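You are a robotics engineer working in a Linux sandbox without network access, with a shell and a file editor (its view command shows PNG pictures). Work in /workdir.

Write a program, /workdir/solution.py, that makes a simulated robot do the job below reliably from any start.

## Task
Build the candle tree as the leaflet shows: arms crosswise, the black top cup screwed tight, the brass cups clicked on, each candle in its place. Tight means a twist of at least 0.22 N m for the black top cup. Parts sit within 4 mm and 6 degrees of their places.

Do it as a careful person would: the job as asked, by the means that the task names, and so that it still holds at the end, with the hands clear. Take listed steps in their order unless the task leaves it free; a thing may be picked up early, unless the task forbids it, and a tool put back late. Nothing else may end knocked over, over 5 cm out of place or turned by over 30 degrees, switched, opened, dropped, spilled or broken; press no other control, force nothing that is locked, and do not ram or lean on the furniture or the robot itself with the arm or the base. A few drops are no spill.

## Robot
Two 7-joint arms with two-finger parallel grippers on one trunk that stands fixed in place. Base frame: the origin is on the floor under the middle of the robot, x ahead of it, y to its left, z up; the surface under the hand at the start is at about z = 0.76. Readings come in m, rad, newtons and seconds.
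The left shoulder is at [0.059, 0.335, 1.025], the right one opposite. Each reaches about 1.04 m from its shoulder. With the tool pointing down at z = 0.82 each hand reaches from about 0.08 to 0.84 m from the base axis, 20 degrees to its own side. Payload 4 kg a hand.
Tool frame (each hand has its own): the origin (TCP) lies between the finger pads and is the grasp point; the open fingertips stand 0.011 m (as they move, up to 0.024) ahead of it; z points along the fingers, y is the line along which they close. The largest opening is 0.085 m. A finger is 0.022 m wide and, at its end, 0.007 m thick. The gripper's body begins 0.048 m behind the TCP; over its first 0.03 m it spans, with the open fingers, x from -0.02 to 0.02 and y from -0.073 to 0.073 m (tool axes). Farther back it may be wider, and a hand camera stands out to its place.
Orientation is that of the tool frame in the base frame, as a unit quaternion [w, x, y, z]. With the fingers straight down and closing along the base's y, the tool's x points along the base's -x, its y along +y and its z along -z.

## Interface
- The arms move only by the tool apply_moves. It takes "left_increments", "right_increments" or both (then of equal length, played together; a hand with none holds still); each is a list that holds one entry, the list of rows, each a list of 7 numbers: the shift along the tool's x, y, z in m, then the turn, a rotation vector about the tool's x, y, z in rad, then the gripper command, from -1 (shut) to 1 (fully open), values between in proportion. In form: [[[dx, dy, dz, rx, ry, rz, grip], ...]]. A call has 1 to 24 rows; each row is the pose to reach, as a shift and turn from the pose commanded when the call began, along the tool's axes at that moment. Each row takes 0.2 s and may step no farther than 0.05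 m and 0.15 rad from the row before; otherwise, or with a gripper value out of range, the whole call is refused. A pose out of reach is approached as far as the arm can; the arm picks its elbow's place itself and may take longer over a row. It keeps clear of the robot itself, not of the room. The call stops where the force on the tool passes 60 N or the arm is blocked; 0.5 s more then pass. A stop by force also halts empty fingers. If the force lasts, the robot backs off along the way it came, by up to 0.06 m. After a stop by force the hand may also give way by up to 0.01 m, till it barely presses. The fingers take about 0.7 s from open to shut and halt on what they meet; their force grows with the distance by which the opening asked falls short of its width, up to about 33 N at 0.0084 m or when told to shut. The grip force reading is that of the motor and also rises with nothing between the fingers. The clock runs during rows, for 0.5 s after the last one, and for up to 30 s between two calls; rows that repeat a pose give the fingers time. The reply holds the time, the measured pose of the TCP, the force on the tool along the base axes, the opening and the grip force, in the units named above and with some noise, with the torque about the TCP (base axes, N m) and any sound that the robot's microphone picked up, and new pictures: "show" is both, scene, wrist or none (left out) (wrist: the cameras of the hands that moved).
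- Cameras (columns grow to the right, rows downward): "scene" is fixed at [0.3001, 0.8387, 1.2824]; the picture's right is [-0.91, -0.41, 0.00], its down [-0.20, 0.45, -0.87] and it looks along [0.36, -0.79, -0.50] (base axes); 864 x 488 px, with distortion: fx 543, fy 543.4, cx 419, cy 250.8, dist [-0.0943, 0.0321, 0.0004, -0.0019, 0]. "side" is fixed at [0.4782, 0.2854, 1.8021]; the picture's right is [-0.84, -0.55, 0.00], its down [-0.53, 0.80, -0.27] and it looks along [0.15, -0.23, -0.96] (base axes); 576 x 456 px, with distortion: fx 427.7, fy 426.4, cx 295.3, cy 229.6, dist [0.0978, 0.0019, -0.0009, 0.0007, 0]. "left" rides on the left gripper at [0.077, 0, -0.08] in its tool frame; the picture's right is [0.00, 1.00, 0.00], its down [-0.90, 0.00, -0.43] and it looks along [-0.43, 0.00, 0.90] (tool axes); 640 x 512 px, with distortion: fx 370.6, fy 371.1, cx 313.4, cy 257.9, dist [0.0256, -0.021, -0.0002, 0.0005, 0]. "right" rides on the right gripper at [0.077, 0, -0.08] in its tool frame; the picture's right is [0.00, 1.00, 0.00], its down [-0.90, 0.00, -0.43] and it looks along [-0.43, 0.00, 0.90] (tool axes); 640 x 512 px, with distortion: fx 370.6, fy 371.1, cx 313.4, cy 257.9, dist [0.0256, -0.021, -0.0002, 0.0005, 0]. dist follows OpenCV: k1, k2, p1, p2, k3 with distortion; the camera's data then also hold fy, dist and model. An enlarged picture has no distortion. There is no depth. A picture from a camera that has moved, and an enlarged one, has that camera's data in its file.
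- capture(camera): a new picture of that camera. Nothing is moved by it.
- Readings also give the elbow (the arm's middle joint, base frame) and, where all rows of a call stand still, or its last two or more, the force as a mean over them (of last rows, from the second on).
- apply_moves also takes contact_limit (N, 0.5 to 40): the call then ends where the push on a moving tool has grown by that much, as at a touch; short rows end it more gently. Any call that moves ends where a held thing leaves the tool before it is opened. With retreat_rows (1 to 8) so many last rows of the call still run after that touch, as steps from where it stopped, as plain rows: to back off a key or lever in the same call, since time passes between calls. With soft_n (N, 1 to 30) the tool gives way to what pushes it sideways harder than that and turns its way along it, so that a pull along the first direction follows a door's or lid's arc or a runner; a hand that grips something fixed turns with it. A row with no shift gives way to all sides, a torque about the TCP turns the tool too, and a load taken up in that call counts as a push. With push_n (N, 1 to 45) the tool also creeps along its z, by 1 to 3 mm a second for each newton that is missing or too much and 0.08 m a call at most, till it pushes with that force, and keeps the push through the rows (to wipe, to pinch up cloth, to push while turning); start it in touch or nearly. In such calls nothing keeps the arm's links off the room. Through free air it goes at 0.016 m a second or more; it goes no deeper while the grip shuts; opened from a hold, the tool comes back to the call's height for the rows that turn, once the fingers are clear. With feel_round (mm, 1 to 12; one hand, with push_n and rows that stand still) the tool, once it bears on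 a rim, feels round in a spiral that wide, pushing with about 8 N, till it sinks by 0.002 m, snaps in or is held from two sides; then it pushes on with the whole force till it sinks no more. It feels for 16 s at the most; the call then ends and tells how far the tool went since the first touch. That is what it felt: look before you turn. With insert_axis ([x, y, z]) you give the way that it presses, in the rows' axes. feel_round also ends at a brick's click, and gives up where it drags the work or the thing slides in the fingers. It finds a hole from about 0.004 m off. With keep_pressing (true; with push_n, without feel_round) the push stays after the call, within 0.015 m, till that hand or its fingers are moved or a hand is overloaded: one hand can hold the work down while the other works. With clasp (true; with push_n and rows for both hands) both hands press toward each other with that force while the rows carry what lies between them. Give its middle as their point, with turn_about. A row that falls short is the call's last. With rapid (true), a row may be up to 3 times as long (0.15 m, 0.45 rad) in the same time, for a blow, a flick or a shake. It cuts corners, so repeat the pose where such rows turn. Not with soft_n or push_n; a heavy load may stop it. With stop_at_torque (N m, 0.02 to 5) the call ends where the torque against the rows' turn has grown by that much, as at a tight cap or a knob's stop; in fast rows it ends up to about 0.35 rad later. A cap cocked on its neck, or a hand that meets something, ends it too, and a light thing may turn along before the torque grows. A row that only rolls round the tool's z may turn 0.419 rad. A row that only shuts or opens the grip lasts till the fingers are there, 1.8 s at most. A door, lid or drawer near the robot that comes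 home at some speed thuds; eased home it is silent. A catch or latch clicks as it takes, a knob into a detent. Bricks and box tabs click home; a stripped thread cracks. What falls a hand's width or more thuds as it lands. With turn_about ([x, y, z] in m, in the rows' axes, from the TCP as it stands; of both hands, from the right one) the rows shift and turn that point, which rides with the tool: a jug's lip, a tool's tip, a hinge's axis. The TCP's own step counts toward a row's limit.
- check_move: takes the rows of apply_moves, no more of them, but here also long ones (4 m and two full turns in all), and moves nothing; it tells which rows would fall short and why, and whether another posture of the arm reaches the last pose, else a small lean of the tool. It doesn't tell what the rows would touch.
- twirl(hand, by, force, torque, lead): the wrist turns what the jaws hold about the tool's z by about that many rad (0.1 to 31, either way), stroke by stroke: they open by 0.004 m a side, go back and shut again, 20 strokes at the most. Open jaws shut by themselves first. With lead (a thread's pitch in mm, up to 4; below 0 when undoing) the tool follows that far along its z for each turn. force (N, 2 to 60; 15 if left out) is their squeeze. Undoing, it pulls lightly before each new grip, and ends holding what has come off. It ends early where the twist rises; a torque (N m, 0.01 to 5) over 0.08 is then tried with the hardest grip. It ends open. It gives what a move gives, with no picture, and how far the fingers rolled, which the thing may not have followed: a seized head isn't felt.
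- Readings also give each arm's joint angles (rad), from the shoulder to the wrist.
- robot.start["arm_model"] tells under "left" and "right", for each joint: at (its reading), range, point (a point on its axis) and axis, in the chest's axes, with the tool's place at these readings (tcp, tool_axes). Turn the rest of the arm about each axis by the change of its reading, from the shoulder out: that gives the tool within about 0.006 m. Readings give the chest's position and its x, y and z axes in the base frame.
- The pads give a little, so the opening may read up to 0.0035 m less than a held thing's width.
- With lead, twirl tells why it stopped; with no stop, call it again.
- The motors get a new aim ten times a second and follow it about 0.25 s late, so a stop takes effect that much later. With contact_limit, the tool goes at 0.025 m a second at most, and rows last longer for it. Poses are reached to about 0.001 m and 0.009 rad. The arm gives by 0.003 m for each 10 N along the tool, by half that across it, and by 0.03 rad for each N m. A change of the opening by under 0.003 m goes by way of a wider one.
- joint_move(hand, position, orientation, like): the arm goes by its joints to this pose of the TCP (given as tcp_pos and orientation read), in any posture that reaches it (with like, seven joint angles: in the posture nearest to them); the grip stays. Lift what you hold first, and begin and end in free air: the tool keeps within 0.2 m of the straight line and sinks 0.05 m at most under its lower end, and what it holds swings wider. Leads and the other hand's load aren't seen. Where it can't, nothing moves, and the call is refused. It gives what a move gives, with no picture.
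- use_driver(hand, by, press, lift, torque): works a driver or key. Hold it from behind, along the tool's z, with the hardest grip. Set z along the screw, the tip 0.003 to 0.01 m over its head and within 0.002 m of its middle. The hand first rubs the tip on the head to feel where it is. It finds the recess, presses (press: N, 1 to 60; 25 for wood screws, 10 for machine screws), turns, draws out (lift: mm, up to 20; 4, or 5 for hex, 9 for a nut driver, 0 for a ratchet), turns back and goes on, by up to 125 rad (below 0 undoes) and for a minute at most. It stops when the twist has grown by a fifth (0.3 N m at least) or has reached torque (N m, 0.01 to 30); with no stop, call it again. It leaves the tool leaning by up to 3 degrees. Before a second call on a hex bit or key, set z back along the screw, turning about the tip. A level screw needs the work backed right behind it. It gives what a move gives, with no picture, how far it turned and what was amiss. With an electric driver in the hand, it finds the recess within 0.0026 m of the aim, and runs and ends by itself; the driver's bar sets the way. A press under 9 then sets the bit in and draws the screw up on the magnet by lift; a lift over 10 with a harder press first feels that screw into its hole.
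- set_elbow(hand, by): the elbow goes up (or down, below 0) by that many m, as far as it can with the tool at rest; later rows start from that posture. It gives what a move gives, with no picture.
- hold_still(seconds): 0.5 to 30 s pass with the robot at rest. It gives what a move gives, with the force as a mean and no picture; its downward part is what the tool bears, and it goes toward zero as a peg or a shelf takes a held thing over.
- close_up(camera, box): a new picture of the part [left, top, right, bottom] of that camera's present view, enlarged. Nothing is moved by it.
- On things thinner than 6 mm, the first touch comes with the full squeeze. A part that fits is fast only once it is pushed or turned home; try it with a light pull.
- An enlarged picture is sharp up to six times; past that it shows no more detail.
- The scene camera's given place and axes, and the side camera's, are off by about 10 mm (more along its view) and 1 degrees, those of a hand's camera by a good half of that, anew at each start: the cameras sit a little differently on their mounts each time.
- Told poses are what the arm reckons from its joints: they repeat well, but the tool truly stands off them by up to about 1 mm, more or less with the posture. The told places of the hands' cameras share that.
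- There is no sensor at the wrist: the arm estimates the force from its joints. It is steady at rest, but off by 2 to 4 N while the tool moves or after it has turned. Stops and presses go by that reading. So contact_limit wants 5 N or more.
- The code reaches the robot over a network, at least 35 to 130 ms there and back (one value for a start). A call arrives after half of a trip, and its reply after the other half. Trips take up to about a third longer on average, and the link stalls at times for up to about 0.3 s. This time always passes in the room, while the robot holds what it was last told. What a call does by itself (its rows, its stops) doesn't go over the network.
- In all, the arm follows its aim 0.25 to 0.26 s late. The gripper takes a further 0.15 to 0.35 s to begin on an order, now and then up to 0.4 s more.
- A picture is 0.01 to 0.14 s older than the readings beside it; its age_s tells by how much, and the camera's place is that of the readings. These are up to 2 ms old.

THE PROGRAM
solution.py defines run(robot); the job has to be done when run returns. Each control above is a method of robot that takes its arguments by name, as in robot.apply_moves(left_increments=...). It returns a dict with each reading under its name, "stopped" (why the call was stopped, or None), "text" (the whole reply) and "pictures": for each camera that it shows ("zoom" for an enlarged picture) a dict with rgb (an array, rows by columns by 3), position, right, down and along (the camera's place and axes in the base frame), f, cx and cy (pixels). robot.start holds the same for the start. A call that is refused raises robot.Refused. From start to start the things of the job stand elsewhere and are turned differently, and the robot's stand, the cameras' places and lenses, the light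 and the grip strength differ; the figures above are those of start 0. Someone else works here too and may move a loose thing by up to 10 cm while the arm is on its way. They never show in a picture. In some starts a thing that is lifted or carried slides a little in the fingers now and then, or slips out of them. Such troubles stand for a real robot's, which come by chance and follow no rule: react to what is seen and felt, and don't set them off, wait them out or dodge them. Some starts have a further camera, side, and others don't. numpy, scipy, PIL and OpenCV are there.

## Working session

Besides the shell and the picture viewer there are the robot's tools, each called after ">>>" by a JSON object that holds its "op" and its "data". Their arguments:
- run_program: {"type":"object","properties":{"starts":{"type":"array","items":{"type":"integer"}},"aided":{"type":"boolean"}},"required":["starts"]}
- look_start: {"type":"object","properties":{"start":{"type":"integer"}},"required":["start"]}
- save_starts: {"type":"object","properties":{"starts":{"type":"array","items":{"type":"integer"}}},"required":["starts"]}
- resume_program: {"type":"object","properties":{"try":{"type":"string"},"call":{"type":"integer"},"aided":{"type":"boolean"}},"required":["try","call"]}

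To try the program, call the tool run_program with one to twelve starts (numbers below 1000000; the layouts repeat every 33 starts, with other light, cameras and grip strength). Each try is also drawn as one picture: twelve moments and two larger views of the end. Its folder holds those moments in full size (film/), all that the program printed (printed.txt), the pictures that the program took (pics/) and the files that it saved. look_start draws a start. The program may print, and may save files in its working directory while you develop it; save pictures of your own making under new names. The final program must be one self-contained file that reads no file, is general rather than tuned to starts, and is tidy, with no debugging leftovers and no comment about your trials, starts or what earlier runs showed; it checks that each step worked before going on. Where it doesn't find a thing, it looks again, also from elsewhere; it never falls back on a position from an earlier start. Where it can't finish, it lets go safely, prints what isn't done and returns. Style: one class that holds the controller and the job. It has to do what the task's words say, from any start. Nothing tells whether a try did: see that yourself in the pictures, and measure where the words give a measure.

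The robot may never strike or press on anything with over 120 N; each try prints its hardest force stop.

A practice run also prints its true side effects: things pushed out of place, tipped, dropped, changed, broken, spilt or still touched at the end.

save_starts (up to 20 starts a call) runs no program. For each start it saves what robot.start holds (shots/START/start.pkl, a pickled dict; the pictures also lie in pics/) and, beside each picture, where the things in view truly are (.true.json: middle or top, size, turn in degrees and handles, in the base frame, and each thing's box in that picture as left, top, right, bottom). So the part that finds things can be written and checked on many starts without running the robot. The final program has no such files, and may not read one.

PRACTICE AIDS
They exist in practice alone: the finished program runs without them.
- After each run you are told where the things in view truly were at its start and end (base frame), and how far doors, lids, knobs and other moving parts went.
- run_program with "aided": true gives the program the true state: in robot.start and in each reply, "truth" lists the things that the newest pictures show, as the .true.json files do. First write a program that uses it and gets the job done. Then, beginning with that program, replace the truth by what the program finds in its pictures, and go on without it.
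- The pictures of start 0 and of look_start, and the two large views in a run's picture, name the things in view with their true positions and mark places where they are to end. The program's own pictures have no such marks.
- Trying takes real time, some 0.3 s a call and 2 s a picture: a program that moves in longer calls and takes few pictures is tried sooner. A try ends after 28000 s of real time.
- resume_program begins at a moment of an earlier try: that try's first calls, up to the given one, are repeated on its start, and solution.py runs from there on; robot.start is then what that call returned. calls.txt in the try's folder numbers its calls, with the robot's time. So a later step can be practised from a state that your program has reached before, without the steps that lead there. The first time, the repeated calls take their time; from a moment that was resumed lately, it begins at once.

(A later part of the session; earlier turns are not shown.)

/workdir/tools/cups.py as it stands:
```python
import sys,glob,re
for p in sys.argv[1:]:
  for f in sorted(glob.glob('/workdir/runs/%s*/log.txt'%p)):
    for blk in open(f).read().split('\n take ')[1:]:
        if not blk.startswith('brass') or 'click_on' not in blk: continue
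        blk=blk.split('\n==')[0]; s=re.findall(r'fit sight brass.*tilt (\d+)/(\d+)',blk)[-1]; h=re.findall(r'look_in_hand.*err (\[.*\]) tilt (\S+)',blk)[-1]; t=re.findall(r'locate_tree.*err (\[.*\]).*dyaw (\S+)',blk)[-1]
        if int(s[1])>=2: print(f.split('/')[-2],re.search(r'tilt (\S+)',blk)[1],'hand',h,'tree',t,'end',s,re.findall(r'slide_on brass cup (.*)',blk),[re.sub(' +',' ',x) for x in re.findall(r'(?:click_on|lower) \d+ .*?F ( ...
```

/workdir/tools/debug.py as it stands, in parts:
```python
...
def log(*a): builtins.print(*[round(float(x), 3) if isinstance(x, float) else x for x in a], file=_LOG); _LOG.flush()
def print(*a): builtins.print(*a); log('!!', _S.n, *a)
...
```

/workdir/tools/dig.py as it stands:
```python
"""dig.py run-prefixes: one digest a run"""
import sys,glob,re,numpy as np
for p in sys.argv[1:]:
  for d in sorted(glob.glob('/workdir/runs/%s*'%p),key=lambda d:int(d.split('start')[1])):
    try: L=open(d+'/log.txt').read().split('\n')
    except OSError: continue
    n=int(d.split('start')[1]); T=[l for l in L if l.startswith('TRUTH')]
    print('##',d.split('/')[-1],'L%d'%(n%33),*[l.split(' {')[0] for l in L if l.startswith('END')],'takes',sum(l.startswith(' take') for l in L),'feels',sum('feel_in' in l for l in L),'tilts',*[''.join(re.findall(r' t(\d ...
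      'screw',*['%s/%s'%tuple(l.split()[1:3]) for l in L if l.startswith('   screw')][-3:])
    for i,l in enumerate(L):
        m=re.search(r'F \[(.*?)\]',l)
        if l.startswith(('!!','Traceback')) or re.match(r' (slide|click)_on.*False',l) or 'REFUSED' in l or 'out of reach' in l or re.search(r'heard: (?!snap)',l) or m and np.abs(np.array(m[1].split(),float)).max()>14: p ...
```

>>> {"op": "run_program", "data": {"starts": [70,71,72,74,76,83,86,87,88,94,95,97], "aided": true}}

```text
start 70: the program ran to its end; ended at 861 s after 542 calls; force stops 0; side effects: none; picture: runs/029_start70/film.png
truly, at the start (base frame, m): candle tree base middle [0.675, -0.002, 0.831], turned -71.0 degrees; wide green bead middle [0.589, 0.202, 0.784], turned -101.0 degrees; round red bead middle [0.52, 0.11, 0.778], turned -54.0 degrees; slim white bead middle [0.712, 0.204, 0.782], turned -100.0 degrees; long wooden arm middle [0.66, 0.446, 0.774], turned -158.0 degrees; short wooden arm middle [0.71, 0.316, 0.786], turned 147.0 degrees; green taper candle middle [0.704, -0.175, 0.807], turned 150.0 degrees; green taper candle middle [0.618, -0.132, 0.807], turned 148.0 degrees; white taper candle middle [0.746, -0.15, 0.811], turned -90.0 degrees; white taper candle middle [0.665, -0.16, 0.807], turned -156.0 degrees; red taper candle middle [0.47, -0.133, 0.77], turned 90.0 degrees; black top cup middle [0.512, 0.003, 0.775], turned 173.0 degrees; brass candle cup middle [0.492, -0.286, 0.775], turned 43.0 degrees; brass candle cup middle [0.581, -0.2, 0.784], turned -166.0 degrees; brass candle cup middle [0.513, -0.073, 0.775], turned -94.0 degrees; brass candle cup middle [0.62, -0.291, 0.784], turned -35.0 degrees
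truly, at the end (base frame, m): candle tree base middle [0.676, 0.002, 0.831], turned -80.0 degrees; wide green bead middle [0.676, 0.002, 0.797], turned -97.0 degrees; round red bead middle [0.676, 0.002, 0.84], turned -34.0 degrees; slim white bead middle [0.676, 0.002, 0.881], turned -139.0 degrees; long wooden arm middle [0.676, 0.002, 0.821], turned -171.0 degrees; short wooden arm middle [0.676, 0.002, 0.867], turned 99.0 degrees; green taper candle middle [0.579, -0.013, 0.872], turned 175.0 degrees; green taper candle middle [0.773, 0.017, 0.872], turned 169.0 degrees; white taper candle middle [0.685, -0.056, 0.918], turned -72.0 degrees; white taper candle middle [0.666, 0.061, 0.918], turned -136.0 degrees; red taper candle middle [0.676, 0.003, 0.944], turned -142.0 degrees; black top cup middle [0.676, 0.002, 0.909], turned 133.0 degrees; brass candle cup middle [0.772, 0.018, 0.837], turned 47.0 degrees; brass candle cup middle [0.685, -0.057, 0.883], turned -149.0 degrees; brass candle cup middle [0.666, 0.062, 0.883], turned -140.0 degrees; brass candle cup middle [0.579, -0.014, 0.837], turned -2.0 degrees
The candle tree is built.

start 71: the program ran to its end; ended at 933 s after 587 calls; force stops 0; side effects: none; picture: runs/029_start71/film.png
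truly, at the start (base frame, m): candle tree base middle [0.714, -0.027, 0.831], turned -93.0 degrees; wide green bead middle [0.659, 0.364, 0.775], turned 140.0 degrees; round red bead middle [0.548, 0.27, 0.778], turned 129.0 degrees; slim white bead middle [0.747, 0.211, 0.782], turned 46.0 degrees; long wooden arm middle [0.733, 0.28, 0.786], turned -3.0 degrees; short wooden arm middle [0.601, 0.121, 0.778], turned -141.0 degrees; green taper candle middle [0.646, -0.361, 0.807], turned -71.0 degrees; green taper candle middle [0.716, -0.202, 0.807], turned 165.0 degrees; white taper candle middle [0.793, -0.176, 0.798], turned -124.0 degrees; white taper candle middle [0.727, -0.281, 0.807], turned -145.0 degrees; red taper candle middle [0.76, -0.226, 0.807], turned -18.0 degrees; black top cup middle [0.665, -0.29, 0.784], turned -90.0 degrees; brass candle cup middle [0.583, 0.015, 0.775], turned -21.0 degrees; brass candle cup middle [0.569, -0.332, 0.784], turned -69.0 degrees; brass candle cup middle [0.719, -0.462, 0.775], turned -88.0 degrees; brass candle cup middle [0.583, -0.076, 0.775], turned -126.0 degrees
truly, at the end (base frame, m): candle tree base middle [0.715, -0.031, 0.831], turned -104.0 degrees; wide green bead middle [0.715, -0.032, 0.797], turned 111.0 degrees; round red bead middle [0.715, -0.031, 0.84], turned 128.0 degrees; slim white bead middle [0.715, -0.031, 0.881], turned 19.0 degrees; long wooden arm middle [0.715, -0.031, 0.821], turned -104.0 degrees; short wooden arm middle [0.715, -0.031, 0.867], turned 165.0 degrees; green taper candle middle [0.74, 0.064, 0.872], turned -42.0 degrees; green taper candle middle [0.69, -0.126, 0.872], turned 146.0 degrees; white taper candle middle [0.656, -0.015, 0.918], turned -99.0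 degrees; white taper candle middle [0.773, -0.047, 0.918], turned -134.0 degrees; red taper candle middle [0.715, -0.03, 0.944], turned -1.0 degrees; black top cup middle [0.715, -0.031, 0.909], turned -105.0 degrees; brass candle cup middle [0.739, 0.064, 0.837], turned 4.0 degrees; brass candle cup middle [0.691, -0.126, 0.837], turned -37.0 degrees; brass candle cup middle [0.657, -0.015, 0.883], turned -92.0 degrees; brass candle cup middle [0.773, -0.047, 0.883], turned -130.0 degrees
Setback: the left arm came to its limits.
The candle tree is built.

start 72: the program ran to its end; ended at 793 s after 522 calls; force stops 0; side effects: none; picture: runs/029_start72/film.png
truly, at the start (base frame, m): candle tree base middle [0.543, 0.029, 0.831], turned -90.0 degrees; wide green bead middle [0.622, 0.25, 0.784], turned -109.0 degrees; round red bead middle [0.66, 0.069, 0.778], turned 139.0 degrees; slim white bead middle [0.726, 0.367, 0.782], turned -57.0 degrees; long wooden arm middle [0.605, 0.476, 0.774], turned -156.0 degrees; short wooden arm middle [0.546, 0.208, 0.776], turned -69.0 degrees; green taper candle middle [0.733, -0.083, 0.798], turned -63.0 degrees; green taper candle middle [0.661, -0.197, 0.807], turned -146.0 degrees; white taper candle middle [0.489, -0.251, 0.807], turned 79.0 degrees; white taper candle middle [0.484, -0.204, 0.807], turned -3.0 degrees; red taper candle middle [0.74, -0.198, 0.798], turned 28.0 degrees; black top cup middle [0.466, -0.362, 0.775], turned 32.0 degrees; brass candle cup middle [0.447, 0.15, 0.775], turned 138.0 degrees; brass candle cup middle [0.565, -0.337, 0.775], turned -62.0 degrees; brass candle cup middle [0.553, -0.115, 0.784], turned -152.0 degrees; brass candle cup middle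 [0.548, -0.216, 0.784], turned 28.0 degrees
truly, at the end (base frame, m): candle tree base middle [0.545, 0.03, 0.831], turned -97.0 degrees; wide green bead middle [0.545, 0.031, 0.797], turned -149.0 degrees; round red bead middle [0.545, 0.03, 0.84], turned 157.0 degrees; slim white bead middle [0.546, 0.031, 0.881], turned -98.0 degrees; long wooden arm middle [0.545, 0.03, 0.821], turned 173.0 degrees; short wooden arm middle [0.546, 0.031, 0.867], turned -98.0 degrees; green taper candle middle [0.643, 0.017, 0.872], turned -55.0 degrees; green taper candle middle [0.449, 0.043, 0.872], turned -117.0 degrees; white taper candle middle [0.553, 0.089, 0.918], turned 61.0 degrees; white taper candle middle [0.538, -0.029, 0.918], turned 1.0 degrees; red taper candle middle [0.545, 0.03, 0.944], turned 59.0 degrees; black top cup middle [0.545, 0.03, 0.909], turned 19.0 degrees; brass candle cup middle [0.553, 0.09, 0.883], turned 150.0 degrees; brass candle cup middle [0.643, 0.017, 0.837], turned -8.0 degrees; brass candle cup middle [0.538, -0.029, 0.883], turned -152.0 degrees; brass candle cup middle [0.448, 0.043, 0.837], turned 64.0 degrees
The candle tree is built.

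start 74: the program ran to its end; ended at 827 s after 522 calls; force stops 0; side effects: none; picture: runs/029_start74/film.png
truly, at the start (base frame, m): candle tree base middle [0.698, 0.069, 0.831], turned 97.0 degrees; wide green bead middle [0.566, 0.297, 0.784], turned 22.0 degrees; round red bead middle [0.567, 0.143, 0.778], turned 6.0 degrees; slim white bead middle [0.804, 0.221, 0.782], turned 130.0 degrees; long wooden arm middle [0.725, 0.453, 0.775], turned 60.0 degrees; short wooden arm middle [0.709, 0.289, 0.786], turned 168.0 degrees; green taper candle middle [0.618, -0.284, 0.807], turned 34.0 degrees; green taper candle middle [0.719, -0.288, 0.807], turned -44.0 degrees; white taper candle middle [0.669, -0.186, 0.807], turned 179.0 degrees; white taper candle middle [0.748, -0.238, 0.807], turned -58.0 degrees; red taper candle middle [0.594, -0.324, 0.807], turned 20.0 degrees; black top cup middle [0.669, -0.383, 0.775], turned 7.0 degrees; brass candle cup middle [0.547, 0.001, 0.775], turned 118.0 degrees; brass candle cup middle [0.551, -0.244, 0.775], turned -11.0 degrees; brass candle cup middle [0.702, -0.08, 0.775], turned 71.0 degrees; brass candle cup middle [0.614, -0.177, 0.784], turned -10.0 degrees
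truly, at the end (base frame, m): candle tree base middle [0.699, 0.068, 0.831], turned 87.0 degrees; wide green bead middle [0.699, 0.067, 0.797], turned -7.0 degrees; round red bead middle [0.7, 0.068, 0.84], turned -37.0 degrees; slim white bead middle [0.7, 0.068, 0.881], turned 101.0 degrees; long wooden arm middle [0.699, 0.068, 0.821], turned -93.0 degrees; short wooden arm middle [0.7, 0.068, 0.867], turned 176.0 degrees; green taper candle middle [0.705, 0.166, 0.872], turned 94.0 degrees; green taper candle middle [0.693, -0.03, 0.872], turned -25.0 degrees; white taper candle middle [0.759, 0.064, 0.918], turned -160.0 degrees; white taper candle middle [0.639, 0.071, 0.918], turned -33.0 degrees; red taper candle middle [0.7, 0.068, 0.944], turned 43.0 degrees; black top cup middle [0.699, 0.068, 0.909], turned -37.0 degrees; brass candle cup middle [0.759, 0.064, 0.883], turned 126.0 degrees; brass candle cup middle [0.705, 0.166, 0.837], turned 21.0 degrees; brass candle cup middle [0.64, 0.072, 0.883], turned 9.0 degrees; brass candle cup middle [0.693, -0.03, 0.837], turned 29.0 degrees
The candle tree is built.

start 76: the program ran to its end; ended at 795 s after 517 calls; force stops 0; side effects: none; picture: runs/029_start76/film.png
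truly, at the start (base frame, m): candle tree base middle [0.593, 0.093, 0.831], turned -9.0 degrees; wide green bead middle [0.746, 0.159, 0.775], turned 149.0 degrees; round red bead middle [0.673, 0.257, 0.787], turned -92.0 degrees; slim white bead middle [0.789, 0.411, 0.782], turned -17.0 degrees; long wooden arm middle [0.651, 0.512, 0.778], turned 136.0 degrees; short wooden arm middle [0.646, 0.354, 0.786], turned 2.0 degrees; green taper candle middle [0.708, -0.305, 0.798], turned -157.0 degrees; green taper candle middle [0.727, -0.131, 0.807], turned 151.0 degrees; white taper candle middle [0.658, -0.213, 0.807], turned 103.0 degrees; white taper candle middle [0.744, -0.209, 0.807], turned -37.0 degrees; red taper candle middle [0.755, -0.255, 0.807], turned -105.0 degrees; black top cup middle [0.578, -0.029, 0.775], turned -114.0 degrees; brass candle cup middle [0.608, -0.157, 0.784], turned 71.0 degrees; brass candle cup middle [0.637, -0.28, 0.784], turned -121.0 degrees; brass candle cup middle [0.759, -0.033, 0.775], turned -123.0 degrees; brass candle cup middle [0.597, -0.357, 0.775], turned 132.0 degrees
truly, at the end (base frame, m): candle tree base middle [0.595, 0.095, 0.831], turned -18.0 degrees; wide green bead middle [0.595, 0.095, 0.797], turned 150.0 degrees; round red bead middle [0.596, 0.094, 0.84], turned -133.0 degrees; slim white bead middle [0.595, 0.095, 0.881], turned -61.0 degrees; long wooden arm middle [0.595, 0.095, 0.821], turned 162.0 degrees; short wooden arm middle [0.595, 0.095, 0.867], turned -109.0 degrees; green taper candle middle [0.501, 0.125, 0.872], turned -109.0 degrees; green taper candle middle [0.688, 0.064, 0.872], turned 163.0 degrees; white taper candle middle [0.613, 0.151, 0.918], turned 127.0 degrees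; white taper candle middle [0.575, 0.037, 0.918], turned -10.0 degrees; red taper candle middle [0.594, 0.095, 0.944], turned -97.0 degrees; black top cup middle [0.595, 0.095, 0.909], turned -161.0 degrees; brass candle cup middle [0.614, 0.152, 0.883], turned 60.0 degrees; brass candle cup middle [0.576, 0.038, 0.883], turned -110.0 degrees; brass candle cup middle [0.502, 0.125, 0.837], turned -109.0 degrees; brass candle cup middle [0.688, 0.064, 0.837], turned -176.0 degrees
The candle tree is built.

start 83: the program ran to its end; ended at 1031 s after 624 calls; force stops 0; side effects: none; picture: runs/029_start83/film.png
truly, at the start (base frame, m): candle tree base middle [0.651, 0.153, 0.831], turned -96.0 degrees; wide green bead middle [0.506, 0.254, 0.775], turned -161.0 degrees; round red bead middle [0.536, 0.443, 0.787], turned -132.0 degrees; slim white bead middle [0.801, 0.391, 0.772], turned 88.0 degrees; long wooden arm middle [0.617, 0.586, 0.774], turned 44.0 degrees; short wooden arm middle [0.707, 0.407, 0.778], turned -85.0 degrees; green taper candle middle [0.683, -0.088, 0.807], turned -156.0 degrees; green taper candle middle [0.745, -0.162, 0.811], turned -90.0 degrees; white taper candle middle [0.616, -0.135, 0.807], turned -89.0 degrees; white taper candle middle [0.713, 0.062, 0.77], turned 0.0 degrees; red taper candle middle [0.566, 0.007, 0.807], turned -92.0 degrees; black top cup middle [0.487, -0.006, 0.775], turned -41.0 degrees; brass candle cup middle [0.517, 0.082, 0.775], turned 152.0 degrees; brass candle cup middle [0.614, -0.289, 0.775], turned 178.0 degrees; brass candle cup middle [0.519, -0.134, 0.784], turned -80.0 degrees; brass candle cup middle [0.654, -0.213, 0.775], turned 33.0 degrees
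truly, at the end (base frame, m): candle tree base middle [0.651, 0.151, 0.831], turned -103.0 degrees; wide green bead middle [0.651, 0.151, 0.797], turned -179.0 degrees; round red bead middle [0.651, 0.151, 0.84], turned 172.0 degrees; slim white bead middle [0.652, 0.151, 0.881], turned -158.0 degrees; long wooden arm middle [0.651, 0.151, 0.821], turned -103.0 degrees; short wooden arm middle [0.651, 0.151, 0.867], turned 167.0 degrees; green taper candle middle [0.673, 0.246, 0.872], turned -135.0 degrees; green taper candle middle [0.629, 0.056, 0.872], turned -76.0 degrees; white taper candle middle [0.71, 0.138, 0.918], turned -59.0 degrees; white taper candle middle [0.593, 0.164, 0.918], turned -17.0 degrees; red taper candle middle [0.651, 0.151, 0.944], turned -84.0 degrees; black top cup middle [0.651, 0.151, 0.909], turned -47.0 degrees; brass candle cup middle [0.71, 0.137, 0.883], turned -179.0 degrees; brass candle cup middle [0.593, 0.164, 0.883], turned -171.0 degrees; brass candle cup middle [0.672, 0.246, 0.837], turned -45.0 degrees; brass candle cup middle [0.63, 0.055, 0.837], turned 54.0 degrees
Setback: the long arm isn't where it was seen.
The candle tree is built.

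start 86: the program ran to its end; ended at 873 s after 554 calls; force stops 0; side effects: none; picture: runs/029_start86/film.png
truly, at the start (base frame, m): candle tree base middle [0.559, 0.055, 0.831], turned -89.0 degrees; wide green bead middle [0.682, 0.461, 0.775], turned 64.0 degrees; round red bead middle [0.697, 0.088, 0.778], turned -177.0 degrees; slim white bead middle [0.703, 0.302, 0.782], turned -93.0 degrees; long wooden arm middle [0.633, 0.371, 0.786], turned 4.0 degrees; short wooden arm middle [0.58, 0.262, 0.778], turned 130.0 degrees; green taper candle middle [0.578, -0.239, 0.807], turned 83.0 degrees; green taper candle middle [0.745, -0.075, 0.798], turned 10.0 degrees; white taper candle middle [0.745, -0.118, 0.811], turned -90.0 degrees; white taper candle middle [0.618, -0.234, 0.807], turned -166.0 degrees; red taper candle middle [0.662, -0.219, 0.807], turned 80.0 degrees; black top cup middle [0.672, -0.051, 0.775], turned 124.0 degrees; brass candle cup middle [0.488, -0.149, 0.775], turned 109.0 degrees; brass candle cup middle [0.497, -0.242, 0.775], turned 151.0 degrees; brass candle cup middle [0.612, -0.15, 0.784], turned -94.0 degrees; brass candle cup middle [0.649, -0.311, 0.777], turned 144.0 degrees
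truly, at the end (base frame, m): candle tree base middle [0.556, 0.054, 0.831], turned -97.0 degrees; wide green bead middle [0.556, 0.053, 0.797], turned 13.0 degrees; round red bead middle [0.555, 0.054, 0.84], turned -164.0 degrees; slim white bead middle [0.556, 0.054, 0.881], turned -115.0 degrees; long wooden arm middle [0.556, 0.054, 0.821], turned -98.0 degrees; short wooden arm middle [0.556, 0.054, 0.867], turned 172.0 degrees; green taper candle middle [0.569, 0.15, 0.872], turned 116.0 degrees; green taper candle middle [0.543, -0.043, 0.872], turned 91.0 degrees; white taper candle middle [0.496, 0.062, 0.918], turned -66.0 degrees; white taper candle middle [0.615, 0.045, 0.918], turned -134.0 degrees; red taper candle middle [0.556, 0.054, 0.944], turned 100.0 degrees; black top cup middle [0.556, 0.054, 0.909], turned 77.0 degrees; brass candle cup middle [0.616, 0.046, 0.883], turned 129.0 degrees; brass candle cup middle [0.543, -0.044, 0.837], turned 180.0 degrees; brass candle cup middle [0.569, 0.151, 0.837], turned -80.0 degrees; brass candle cup middle [0.497, 0.062, 0.883], turned -157.0 degrees
The candle tree is built.

start 87: the program ran to its end; ended at 822 s after 524 calls; force stops 0; side effects: none; picture: runs/029_start87/film.png
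truly, at the start (base frame, m): candle tree base middle [0.556, 0.11, 0.831], turned -117.0 degrees; wide green bead middle [0.58, 0.501, 0.775], turned -160.0 degrees; round red bead middle [0.485, 0.342, 0.787], turned -7.0 degrees; slim white bead middle [0.551, 0.274, 0.782], turned -73.0 degrees; long wooden arm middle [0.595, 0.39, 0.786], turned 0.0 degrees; short wooden arm middle [0.595, 0.335, 0.786], turned 0.0 degrees; green taper candle middle [0.643, -0.275, 0.807], turned 104.0 degrees; green taper candle middle [0.563, -0.177, 0.807], turned 159.0 degrees; white taper candle middle [0.622, -0.2, 0.807], turned -77.0 degrees; white taper candle middle [0.473, -0.245, 0.807], turned -171.0 degrees; red taper candle middle [0.534, -0.075, 0.798], turned -59.0 degrees; black top cup middle [0.584, -0.044, 0.775], turned -177.0 degrees; brass candle cup middle [0.452, -0.172, 0.777], turned -36.0 degrees; brass candle cup middle [0.647, -0.028, 0.775], turned -2.0 degrees; brass candle cup middle [0.552, -0.265, 0.784], turned -92.0 degrees; brass candle cup middle [0.468, -0.029, 0.775], turned 116.0 degrees
truly, at the end (base frame, m): candle tree base middle [0.554, 0.109, 0.831], turned -122.0 degrees; wide green bead middle [0.554, 0.109, 0.797], turned 151.0 degrees; round red bead middle [0.554, 0.109, 0.84], turned -22.0 degrees; slim white bead middle [0.555, 0.108, 0.881], turned -98.0 degrees; long wooden arm middle [0.554, 0.109, 0.821], turned -32.0 degrees; short wooden arm middle [0.554, 0.109, 0.867], turned 57.0 degrees; green taper candle middle [0.471, 0.161, 0.872], turned 125.0 degrees; green taper candle middle [0.637, 0.056, 0.872], turned 168.0 degrees; white taper candle middle [0.522, 0.059, 0.918], turned -54.0 degrees; white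 taper candle middle [0.586, 0.159, 0.918], turned -165.0 degrees; red taper candle middle [0.553, 0.108, 0.944], turned -50.0 degrees; black top cup middle [0.554, 0.109, 0.909], turned 153.0 degrees; brass candle cup middle [0.471, 0.161, 0.837], turned -13.0 degrees; brass candle cup middle [0.636, 0.056, 0.837], turned 12.0 degrees; brass candle cup middle [0.522, 0.058, 0.883], turned -121.0 degrees; brass candle cup middle [0.586, 0.159, 0.883], turned 38.0 degrees
The candle tree is built.

start 88: the program ran to its end; ended at 859 s after 537 calls; force stops 0; side effects: none; picture: runs/029_start88/film.png
truly, at the start (base frame, m): candle tree base middle [0.597, 0.091, 0.831], turned -180.0 degrees; wide green bead middle [0.421, 0.239, 0.775], turned 69.0 degrees; round red bead middle [0.596, 0.337, 0.787], turned -22.0 degrees; slim white bead middle [0.752, 0.34, 0.772], turned -92.0 degrees; long wooden arm middle [0.526, 0.347, 0.778], turned -83.0 degrees; short wooden arm middle [0.597, 0.538, 0.769], turned 47.0 degrees; green taper candle middle [0.569, -0.047, 0.807], turned 23.0 degrees; green taper candle middle [0.606, -0.047, 0.807], turned -3.0 degrees; white taper candle middle [0.613, -0.081, 0.807], turned 91.0 degrees; white taper candle middle [0.555, -0.279, 0.77], turned 14.0 degrees; red taper candle middle [0.573, -0.235, 0.807], turned -42.0 degrees; black top cup middle [0.526, -0.119, 0.784], turned 105.0 degrees; brass candle cup middle [0.474, -0.301, 0.775], turned 177.0 degrees; brass candle cup middle [0.456, 0.005, 0.775], turned 92.0 degrees; brass candle cup middle [0.487, 0.154, 0.775], turned -6.0 degrees; brass candle cup middle [0.629, -0.152, 0.784], turned -70.0 degrees
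truly, at the end (base frame, m): candle tree base middle [0.595, 0.087, 0.831], turned 172.0 degrees; wide green bead middle [0.595, 0.088, 0.797], turned 49.0 degrees; round red bead middle [0.596, 0.088, 0.84], turned -55.0 degrees; slim white bead middle [0.595, 0.088, 0.881], turned 68.0 degrees; long wooden arm middle [0.595, 0.087, 0.821], turned 172.0 degrees; short wooden arm middle [0.595, 0.087, 0.867], turned -99.0 degrees; green taper candle middle [0.692, 0.073, 0.872], turned 12.0 degrees; green taper candle middle [0.5, 0.102, 0.872], turned -3.0 degrees; white taper candle middle [0.604, 0.147, 0.918], turned 33.0 degrees; white taper candle middle [0.588, 0.028, 0.918], turned 174.0 degrees; red taper candle middle [0.595, 0.088, 0.944], turned -23.0 degrees; black top cup middle [0.595, 0.087, 0.909], turned 89.0 degrees; brass candle cup middle [0.692, 0.073, 0.837], turned 168.0 degrees; brass candle cup middle [0.586, 0.028, 0.883], turned 72.0 degrees; brass candle cup middle [0.604, 0.146, 0.883], turned -8.0 degrees; brass candle cup middle [0.499, 0.102, 0.837], turned -68.0 degrees
The candle tree is built.

start 94: the program ran to its end; ended at 1072 s after 641 calls; force stops 0; side effects: none; picture: runs/029_start94/film.png
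truly, at the start (base frame, m): candle tree base middle [0.628, -0.022, 0.831], turned 78.0 degrees; wide green bead middle [0.439, 0.216, 0.775], turned 128.0 degrees; round red bead middle [0.485, 0.072, 0.778], turned -120.0 degrees; slim white bead middle [0.656, 0.123, 0.782], turned -173.0 degrees; long wooden arm middle [0.631, 0.372, 0.769], turned -19.0 degrees; short wooden arm middle [0.595, 0.235, 0.786], turned 0.0 degrees; green taper candle middle [0.421, -0.296, 0.77], turned -91.0 degrees; green taper candle middle [0.62, -0.329, 0.807], turned 0.0 degrees; white taper candle middle [0.557, -0.187, 0.807], turned -104.0 degrees; white taper candle middle [0.616, -0.194, 0.807], turned 148.0 degrees; red taper candle middle [0.543, -0.329, 0.807], turned -176.0 degrees; black top cup middle [0.505, -0.106, 0.775], turned 46.0 degrees; brass candle cup middle [0.562, -0.269, 0.784], turned -30.0 degrees; brass candle cup middle [0.51, -0.417, 0.775], turned 78.0 degrees; brass candle cup middle [0.469, -0.01, 0.775], turned 66.0 degrees; brass candle cup middle [0.616, -0.443, 0.775], turned -124.0 degrees
truly, at the end (base frame, m): candle tree base middle [0.627, -0.024, 0.831], turned 65.0 degrees; wide green bead middle [0.626, -0.024, 0.797], turned 124.0 degrees; round red bead middle [0.628, -0.024, 0.84], turned 15.0 degrees; slim white bead middle [0.628, -0.025, 0.881], turned 141.0 degrees; long wooden arm middle [0.628, -0.025, 0.821], turned -26.0 degrees; short wooden arm middle [0.627, -0.024, 0.867], turned 64.0 degrees; green taper candle middle [0.54, 0.018, 0.872], turned -8.0 degrees; green taper candle middle [0.716, -0.067, 0.872], turned 23.0 degrees; white taper candle middle [0.654, 0.029, 0.918], turned -81.0 degrees;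 white taper candle middle [0.601, -0.078, 0.918], turned 158.0 degrees; red taper candle middle [0.627, -0.024, 0.944], turned -157.0 degrees; black top cup middle [0.627, -0.024, 0.909], turned 9.0 degrees; brass candle cup middle [0.54, 0.018, 0.837], turned 80.0 degrees; brass candle cup middle [0.601, -0.078, 0.883], turned 86.0 degrees; brass candle cup middle [0.654, 0.03, 0.883], turned 22.0 degrees; brass candle cup middle [0.716, -0.068, 0.837], turned -76.0 degrees
Setback: the red bead slipped out of the fingers.
Setback: the brass cup isn't where it was seen.
The candle tree is built.

start 95: the program ran to its end; ended at 972 s after 612 calls; force stops 0; side effects: none; picture: runs/029_start95/film.png
truly, at the start (base frame, m): candle tree base middle [0.61, -0.011, 0.831], turned 59.0 degrees; wide green bead middle [0.485, 0.173, 0.775], turned 175.0 degrees; round red bead middle [0.652, 0.129, 0.778], turned -37.0 degrees; slim white bead middle [0.551, 0.178, 0.782], turned 15.0 degrees; long wooden arm middle [0.645, 0.34, 0.786], turned 0.0 degrees; short wooden arm middle [0.629, 0.39, 0.769], turned 4.0 degrees; green taper candle middle [0.601, -0.324, 0.807], turned 57.0 degrees; green taper candle middle [0.613, -0.161, 0.807], turned 115.0 degrees; white taper candle middle [0.825, -0.158, 0.77], turned -89.0 degrees; white taper candle middle [0.644, -0.216, 0.807], turned 162.0 degrees; red taper candle middle [0.701, -0.183, 0.807], turned -43.0 degrees; black top cup middle [0.615, -0.389, 0.775], turned 158.0 degrees; brass candle cup middle [0.539, -0.163, 0.784], turned 11.0 degrees; brass candle cup middle [0.568, -0.267, 0.784], turned 153.0 degrees; brass candle cup middle [0.539, -0.409, 0.775], turned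 -45.0 degrees; brass candle cup middle [0.663, -0.275, 0.784], turned -127.0 degrees
truly, at the end (base frame, m): candle tree base middle [0.61, -0.011, 0.831], turned 45.0 degrees; wide green bead middle [0.611, -0.012, 0.797], turned 115.0 degrees; round red bead middle [0.611, -0.011, 0.84], turned -53.0 degrees; slim white bead middle [0.61, -0.011, 0.881], turned 25.0 degrees; long wooden arm middle [0.61, -0.011, 0.821], turned -45.0 degrees; short wooden arm middle [0.61, -0.011, 0.867], turned -135.0 degrees; green taper candle middle [0.679, -0.081, 0.872], turned 61.0 degrees; green taper candle middle [0.542, 0.058, 0.872], turned 134.0 degrees; white taper candle middle [0.568, -0.052, 0.918], turned 81.0 degrees; white taper candle middle [0.654, 0.032, 0.918], turned 156.0 degrees; red taper candle middle [0.611, -0.011, 0.944], turned -31.0 degrees; black top cup middle [0.61, -0.011, 0.909], turned 138.0 degrees; brass candle cup middle [0.653, 0.031, 0.883], turned 8.0 degrees; brass candle cup middle [0.541, 0.058, 0.837], turned -164.0 degrees; brass candle cup middle [0.68, -0.081, 0.837], turned -21.0 degrees; brass candle cup middle [0.568, -0.053, 0.883], turned -135.0 degrees
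Setback: the hand met something over the short arm.
The candle tree is built.

start 97: the program ran to its end; ended at 941 s after 606 calls; force stops 0; side effects: none; picture: runs/029_start97/film.png
truly, at the start (base frame, m): candle tree base middle [0.731, 0.106, 0.831], turned -93.0 degrees; wide green bead middle [0.611, 0.355, 0.784], turned -1.0 degrees; round red bead middle [0.517, 0.269, 0.778], turned -108.0 degrees; slim white bead middle [0.711, 0.339, 0.782], turned -1.0 degrees; long wooden arm middle [0.759, 0.527, 0.77], turned -165.0 degrees; short wooden arm middle [0.679, 0.404, 0.785], turned -1.0 degrees; green taper candle middle [0.604, -0.114, 0.807], turned -141.0 degrees; green taper candle middle [0.635, -0.044, 0.807], turned 52.0 degrees; white taper candle middle [0.671, -0.091, 0.807], turned -61.0 degrees; white taper candle middle [0.742, -0.127, 0.807], turned 170.0 degrees; red taper candle middle [0.766, -0.058, 0.807], turned 14.0 degrees; black top cup middle [0.703, -0.301, 0.775], turned 36.0 degrees; brass candle cup middle [0.568, -0.055, 0.784], turned 105.0 degrees; brass candle cup middle [0.596, 0.009, 0.775], turned 4.0 degrees; brass candle cup middle [0.589, 0.115, 0.775], turned -10.0 degrees; brass candle cup middle [0.661, -0.176, 0.784], turned 19.0 degrees
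truly, at the end (base frame, m): candle tree base middle [0.735, 0.105, 0.831], turned -104.0 degrees; wide green bead middle [0.736, 0.105, 0.797], turned -28.0 degrees; round red bead middle [0.736, 0.105, 0.84], turned -93.0 degrees; slim white bead middle [0.735, 0.105, 0.881], turned -14.0 degrees; long wooden arm middle [0.735, 0.105, 0.821], turned 76.0 degrees; short wooden arm middle [0.734, 0.105, 0.867], turned -14.0 degrees; green taper candle middle [0.712, 0.008, 0.872], turned -125.0 degrees; green taper candle middle [0.761, 0.199, 0.872], turned 69.0 degrees; white taper candle middle [0.678, 0.12, 0.918], turned -44.0 degrees; white taper candle middle [0.793, 0.09, 0.918], turned 167.0 degrees; red taper candle middle [0.735, 0.105, 0.944], turned 11.0 degrees; black top cup middle [0.735, 0.105, 0.909], turned 25.0 degrees; brass candle cup middle [0.793, 0.09, 0.883], turned 129.0 degrees; brass candle cup middle [0.76, 0.199, 0.837], turned 41.0 degrees; brass candle cup middle [0.677, 0.12, 0.883], turned -23.0 degrees; brass candle cup middle [0.711, 0.009, 0.837], turned -2.0 degrees
Setback: the left arm came to its limits.
The candle tree is built.
```

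```bash
cd /workdir; python tools/dig.py 029; python tools/cups.py 029 | cut -c1-150
```

```text
## 029_start70 L4 END #542 861s real 1727s cpu 50s takes 15 feels 0 tilts 000000001000010 screw 25.834/0.005 26.134/0.027 26.433/0.151
    640 !! 541 The candle tree is built.
## 029_start71 L5 END #587 932s real 1914s cpu 62s takes 16 feels 0 tilts 000001000001000 screw 25.386/0.007 25.647/0.039 25.909/0.158
    84 #87 169s l travel 13 [547.1 252.7 854.3] F [ 1.9 1.4 -1.4] Tz 0.17 w51.7 left hand out of reach, approached as far as the arm can: row 10 (row 10: joint 7 at its end (1 i
    85 !! 87 Setback: the left arm came to its limits.
    683 !! 586 The candle tree is built.
## 029_start72 L6 END #522 793s real 1633s cpu 46s takes 15 feels 0 tilts 000000000000000 screw 25.576/0.005 25.862/0.051 26.147/0.108
    618 !! 521 The candle tree is built.
## 029_start74 L8 END #522 827s real 1639s cpu 45s takes 15 feels 0 tilts 000000000000000 screw 25.746/0.017 26.04/0.036 26.335/0.175
    619 !! 521 The candle tree is built.
## 029_start76 L10 END #517 795s real 1621s cpu 44s takes 15 feels 0 tilts 000000000000000 screw 25.778/0.006 26.066/0.012 26.354/0.152
    613 !! 516 The candle tree is built.
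## 029_start83 L17 END #624 1031s real 1956s cpu 65s takes 17 feels 0 tilts 00180001100000011 screw 25.778/0.001 26.066/0.009 26.354/0.097
    61 !! 67 Setback: the long arm isn't where it was seen.
    712 !! 623 The candle tree is built.
## 029_start86 L20 END #554 873s real 1749s cpu 46s takes 15 feels 0 tilts 000000000000000 screw 27.004/-0.004 27.29/0.008 27.575/0.112
    595 #507 800s l travel 22 [491.5 -54.7 930.7] F [-0.1 0.7 2.9] Tz 0.08 w20.1 left hand out of reach, approached as far as the arm can: row 18 (row 18: the arm would meet the 
    654 !! 553 The candle tree is built.
## 029_start87 L21 END #524 822s real 1748s cpu 47s takes 15 feels 0 tilts 000000000000000 screw 25.975/0.003 26.258/0.005 26.542/0.1
    619 !! 523 The candle tree is built.
## 029_start88 L22 END #537 859s real 1770s cpu 46s takes 15 feels 0 tilts 00180000202000202 screw 25.778/0.006 26.066/0.019 26.354/0.13
    631 !! 536 The candle tree is built.
## 029_start94 L28 END #641 1072s real 1988s cpu 71s takes 18 feels 0 tilts 000000000000000 screw 26.025/0.002 26.316/0.062 26.607/0.223
    95 !! 95 Setback: the red bead slipped out of the fingers.
    430 !! 380 Setback: the brass cup isn't where it was seen.
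    731 !! 640 The candle tree is built.
## 029_start95 L29 END #612 972s real 1914s cpu 69s takes 18 feels 0 tilts 000000121001102 screw 26.316/0.006 26.607/0.046 26.898/0.231
    117 !! 114 Setback: the hand met something over the short arm.
    708 !! 611 The candle tree is built.
## 029_start97 L31 END #606 941s real 1963s cpu 62s takes 15 feels 0 tilts 000003320000323 screw 28.004/0.052 28.265/0.051 28.527/0.092
    184 #168 293s l travel 19 [725.9 104.5 973.7] F [-0.2 -0.5 -0.7] Tz 0.07 w42.9 left hand out of reach, approached as far as the arm can: row 14 (row 14: joint 7 at its end (1
    185 !! 168 Setback: the left arm came to its limits.
    187 #170 295s l rise 3 [725.6 104.0 992.8] F [ 0. -0.8 -1.1] Tz -0.13 w42.9 left hand out of reach, approached as far as the arm can: row 2 (row 2: joint 7 at its end (1 is a
    188 #171 296s l travel 19 [725.0 102.3 998.7] F [ 0.1 -1.8 0. ] Tz -0.04 w42.9 left hand out of reach, approached as far as the arm can: row 1 (row 1: joint 7 at its end (1 i
    189 #172 297s l park 3 [724.7 101.6 1004.0] F [-0.2 -0.1 0.1] Tz -0.28 w42.9 left hand out of reach, approached as far as the arm can: row 1 (row 1: joint 7 at its end (1 is 
    714 !! 605 The candle tree is built.
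029_start70 0.55 hand ('[0.1 -0.2 0.1]', '0/0') tree ('[0.0 0.1 0.3]', '-1.0') end ('3', '4') ['True [-0.1 -0.1 5.6]'] ['[-2.2 2.5 2. ]']
029_start72 0.30 hand ('[-0.7 1.6 0.3]', '0/0') tree ('[-0.2 1.8 -0.1]', '0.2') end ('2', '2') ['True [-0.2 0.3 4.7]'] ['[ 0.7 1.7 -0.3]']
029_start83 0.55 hand ('[-1.0 1.2 0.2]', '0/0') tree ('[-1.0 0.9 -0.5]', '0.5') end ('3', '3') ['True [0.8 -0.1 5.1]'] ['[1.4 0. 0.9]']
029_start86 0.55 hand ('[0.3 -0.2 -0.3]', '0/0') tree ('[-0.8 -0.4 -0.3]', '-0.6') end ('2', '2') ['True [0.3 0.1 4.7]'] ['[ 2.2 -1. 0.1]']
029_start88 0.55 hand ('[0.2 0.3 -0.0]', '0/0') tree ('[0.5 0.4 -0.1]', '-0.3') end ('3', '4') ['True [-0.3 0.2 5.3]'] ['[-0.2 0.8 -0.7]']
029_start88 0.30 hand ('[0.2 0.5 0.2]', '0/0') tree ('[0.3 0.5 0.1]', '-0.1') end ('2', '2') ['True [0.2 0.3 4.2]'] ['[0.5 0. 0.3]']
029_start95 0.30 hand ('[0.4 -0.0 0.9]', '0/0') tree ('[1.1 -0.3 0.0]', '-0.1') end ('4', '4') ['True [-0.4 -0.3 6.1]'] ['[-1.9 -0.7 1.6]']
029_start95 0.30 hand ('[0.8 0.4 -0.2]', '0/0') tree ('[1.1 0.1 0.8]', '-0.1') end ('3', '3') ['True [-0.8 -0.0 5.3]'] ['[-1.1 -1.3 0.6]']
029_start97 0.55 hand ('[0.6 -0.1 0.1]', '0/0') tree ('[0.0 -0.9 0.3]', '-0.5') end ('3', '3') ['True [0.4 0.4 5.4]'] ['[0.2 0.8 2.8]']
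029_start97 0.55 hand ('[0.2 0.3 -0.0]', '0/0') tree ('[0.3 -0.7 0.3]', '-0.4') end ('2', '3') ['True [0.4 -0.2 4.5]'] ['[ 0.2 -0.2 -0.5]']
```

```bash
cd /workdir && cat > tools/cups2.py <<'E'
import sys,glob,re
for p in sys.argv[2:]:
  for f in sorted(glob.glob('/workdir/runs/%s*/log.txt'%p)):
    for blk in open(f).read().split('\n take ')[1:]:
        if not blk.startswith('brass') or 'click_on' not in blk: continue
        blk=blk.split('\n==')[0]; s=re.findall(r'fit sight brass.*tilt (\d+)/(\d+)',blk)[-1]
        if int(s[1])>=int(sys.argv[1]):
            print('##',f.split('/')[-2],blk.split('\n')[0])
            for l in blk[blk.index('slide_on'):].split('\n'):
                if 'cover' not in l: print('  ',re.sub(r' +',' ',re.sub(r' Tz \S+| \d+s ',' ',l))[:130])
E
python tools/cups2.py 3 029_start97 029_start88 029_start70
```

```text
## 029_start97 brass cup [596.1 8.5 775.0] lean 0 left cost 0.1 tilt 0.55 [-6.6 0.0 40.3] twist -0.5>-0.3 to [759.4 199.1 821.8]
   slide_on brass cup True [0.4 0.4 5.4]
    #367 l press 2 [755.1 202.0 868.4] F [-0.7 1. 4.7] w27.3
    #368 l press 2 [755.1 202.0 868.3] F [-2.3 0.7 7. ] w27.3
    #369 l press 2 [755.6 202.0 867.3] F [-1.4 0.4 7.4] w26.7
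    #370 l press 2 [755.6 202.0 866.8] F [-2.2 -0.3 9.4] w26.7
    #371 l press 2 [755.6 201.9 866.4] F [-2.7 0.2 9.1] w26.7
    #372 l press 2 [755.4 202.0 866.1] F [-1.6 0. 9.4] w26.7
    #373 l press 2 [755.3 202.0 863.2] F [-2.7 0.6 8.1] w26.7 heard: snap
    #374 l press 2 [755.4 202.0 863.2] F [0.4 0. 1.6] w26.7
    click_on True
    #375 l set_fingers 3 [755.1 202.0 863.0] F [ 0.6 0.9 -0.1] w50.1
    #376 l set_fingers 3 [755.1 202.0 863.1] F [ 0.6 0.8 -0.4] w33.3
    #377 l level 2 [757.6 199.8 860.3] F [-0.3 0.5 1.6] w33.3
    #378 l press 2 [757.7 199.8 860.2] F [-1.7 0.4 3.6] w33.3
    #379 l press 2 [757.9 199.8 860.2] F [-2. 1.2 5. ] w33.3
    #380 l press 2 [758.2 199.8 860.0] F [-2.9 1.2 6.6] w33.3
    #381 l press 2 [758.2 199.8 860.0] F [-3.2 1.4 7.4] w33.3
    #382 l press 2 [758.2 199.8 859.9] F [-4.4 1.5 9.8] w33.6
    #383 l press 2 [758.3 199.8 859.8] F [-4.8 1.7 11. ] w33.6
    #384 l press 2 [757.3 200.3 860.1] F [-0.3 -0.2 0.9] w33.3
    #385 l set_fingers 3 [757.3 200.3 860.0] F [-0.6 0. 0.6] w50.1
    #386 l rise 4 [757.3 199.9 900.0] F [-0.3 -0.1 1. ] w50.1
    #387 fit sight brass cup q0.64 moved [0.4 0.4 0.3] [1.2 2.4 0. ] err [0.2 0.0 0.7] tilt 3/3
## 029_start97 brass cup [589.4 115.4 775.0] lean 0 left cost 0.1 tilt 0.55 [-6.6 0.0 40.3] twist 0.6>0.4 to [677.4 119.6 867.7]
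   slide_on brass cup True [0.4 -0.2 4.5]
    #439 l press 2 [672.2 119.1 912.8] F [-0.5 0.3 1.7] w27.6
    #440 l press 2 [672.1 119.1 912.8] F [-0.5 0.6 3.6] w27.6
    #441 l press 2 [672.1 119.1 912.6] F [-1.5 1.2 5.6] w27.6
    #442 l press 2 [671.9 119.0 912.2] F [-2.1 1.4 6.7] w27.6
    #443 l press 2 [672.0 119.0 911.7] F [-1.9 1.3 8.1] w27.6
    #444 l press 2 [672.4 119.2 909.2] F [-2.6 0.6 6.5] w27.6
    #445 l press 2 [672.3 119.3 908.2] F [-3.2 1.2 7.9] w27.6 heard: snap
    #446 l press 2 [672.4 119.3 908.2] F [-0.4 0.1 0.9] w27.6
    click_on True
    #447 l set_fingers 3 [672.4 119.3 908.2] F [-0.4 -0.4 0.3] w50.1
    #448 l set_fingers 3 [672.4 119.3 908.2] F [-0.5 -0.6 0.3] w32.7
    #449 l level 2 [674.5 119.4 906.2] F [ 0. -1.8 -1.4] w32.7
    #450 l press 2 [674.6 119.4 905.9] F [ 0.2 -1.5 1.6] w33.3
    #451 l press 2 [674.6 119.3 905.8] F [-0.7 -1. 4.6] w33.3
    #452 l press 2 [674.6 119.3 905.7] F [-1.1 -0.7 6.2] w33.3
    #453 l press 2 [674.6 119.3 905.7] F [-1.4 -0.9 7.6] w33.3
    #454 l press 2 [674.7 119.0 905.6] F [-2.8 -0.7 9.7] w33.6
    #455 l press 2 [674.8 118.9 905.5] F [-3.2 -0.9 11. ] w33.6
    #456 l press 2 [674.7 119.0 905.9] F [ 0.1 -2.1 0. ] w33.3
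    #457 l set_fingers 3 [674.7 119.0 905.8] F [-0.8 -1.7 -1.5] w50.1
    #458 l rise 4 [674.3 119.3 946.8] F [-1.9 -1.3 0.3] w50.1
    #459 fit sight brass cup q0.67 moved [-0.1 0.2 0.4] [-0. 2.4 0. ] err [0.4 -0.5 0.7] tilt 2/3
## 029_start88 brass cup [455.0 5.1 775.0] lean 0 right cost 0.2 tilt 0.55 [-6.6 0.0 40.3] twist 0.6>0.3 to [586.7 28.0 867.8]
   slide_on brass cup True [-0.3 0.2 5.3]
    #364 r press 2 [582.5 22.8 914.1] F [-1. 0.1 1.6] w28.1
    #365 r press 2 [582.5 22.7 914.1] F [-0.8 0.5 3.4] w28.1
    #366 r press 2 [582.7 22.5 913.6] F [-1.4 -0.7 5.5] w28.1
    #367 r press 2 [582.6 22.7 913.4] F [-1.9 -0.4 7.2] w28.1
    #368 r press 2 [582.7 22.4 912.7] F [-0.8 -0.7 7.9] w28.1
    #369 r press 2 [582.8 22.4 909.6] F [-2.7 -0.5 6.5] w28.1 heard: snap
    #370 r press 2 [582.8 22.5 909.5] F [1.4 0.3 1.1] w28.1
    click_on True
    #371 r set_fingers 3 [581.6 22.8 909.8] F [-1.9 0.5 -0.3] w49.9
    #372 r set_fingers 3 [581.7 22.8 909.8] F [-1.7 0.7 0.1] w33.1
    #373 r level 2 [585.0 26.2 906.1] F [0.8 0.4 0.9] w33.1
    #374 r press 2 [585.0 26.1 906.1] F [0.2 0. 2.8] w33.1
    #375 r press 2 [585.0 26.2 905.9] F [ 0. -0.4 4.4] w33.1
    #376 r press 2 [585.1 26.3 905.8] F [-1.9 -1.4 7.4] w33.1
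    #377 r press 2 [585.2 26.3 905.7] F [-2.2 -1.4 8.3] w33.1
    #378 r press 2 [585.2 26.3 905.6] F [-3.1 -2.1 9.8] w33.1
    #379 r press 2 [585.5 26.2 905.5] F [-4.1 -2.4 12. ] w33.5
    #380 r press 2 [585.3 26.2 905.8] F [-0.4 1. 1.5] w33.1
    #381 r set_fingers 3 [585.3 26.2 905.8] F [-0.5 0.9 -0.8] w49.9
    #382 r rise 4 [585.8 26.1 962.5] F [-0.5 0.8 -0.4] w49.9
    #383 fit sight brass cup q0.54 moved [0.5 -0.1 1.0] [-1.9 3. 0. ] err [0.5 0.2 1.0] tilt 3/4
## 029_start70 brass cup [510.4 -73.3 775.0] lean 0 left cost 0.3 tilt 0.55 [-6.6 0.0 40.3] twist 0.7>-0.5 to [666.5 61.4 867.9]
   slide_on brass cup True [-0.1 -0.1 5.6]
    #327 l press 2 [662.6 66.0 914.1] F [-3. 2.5 4.1] w27.9
    #328 l press 2 [662.6 66.1 913.7] F [-3.7 2.9 6.4] w27.9
    #329 l press 2 [663.0 65.8 912.9] F [-2.7 3.2 7.8] w27.9
    #330 l press 2 [662.9 65.9 912.6] F [-3.2 3.3 8.1] w27.9
    #331 l press 2 [662.8 66.0 911.9] F [-3.8 3.2 10.4] w27.9
    #332 l press 2 [662.6 65.9 909.4] F [-3.7 3.6 7.8] w27.9 heard: snap
    #333 l press 2 [662.7 65.9 909.2] F [-1.7 2.1 2. ] w27.9
    click_on True
    #334 l set_fingers 3 [662.7 65.9 909.3] F [-2.5 2.6 0.7] w50.1
    #335 l set_fingers 3 [662.7 65.9 909.3] F [-2.5 2.3 0.7] w33.1
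    #336 l level 2 [665.0 63.2 906.1] F [-2.8 3.7 2.6] w33.1
    #337 l press 2 [665.0 63.3 906.0] F [-3. 3.8 4.8] w33.1
    #338 l press 2 [665.1 63.2 905.9] F [-3.5 3.7 5.8] w33.1
    #339 l press 2 [665.1 63.1 905.7] F [-4.7 4.9 8.8] w33.1
    #340 l press 2 [665.2 63.1 905.7] F [-5.3 5.1 9.8] w33.1
    #341 l press 2 [665.2 63.2 905.6] F [-5.5 5.8 11.6] w33.5
    #342 l press 2 [665.2 63.2 905.9] F [-1.8 3.6 2. ] w33.1
    #343 l set_fingers 3 [664.8 63.5 905.3] F [-1. 3.1 1.2] w50.4
    #344 l rise 4 [664.9 63.5 963.2] F [-0.6 1.8 0.3] w50.1
    #345 fit sight brass cup q0.64 moved [0.4 -0.7 0.3] [2.7 2.1 0. ] err [0.2 -0.5 0.6] tilt 3/4
```

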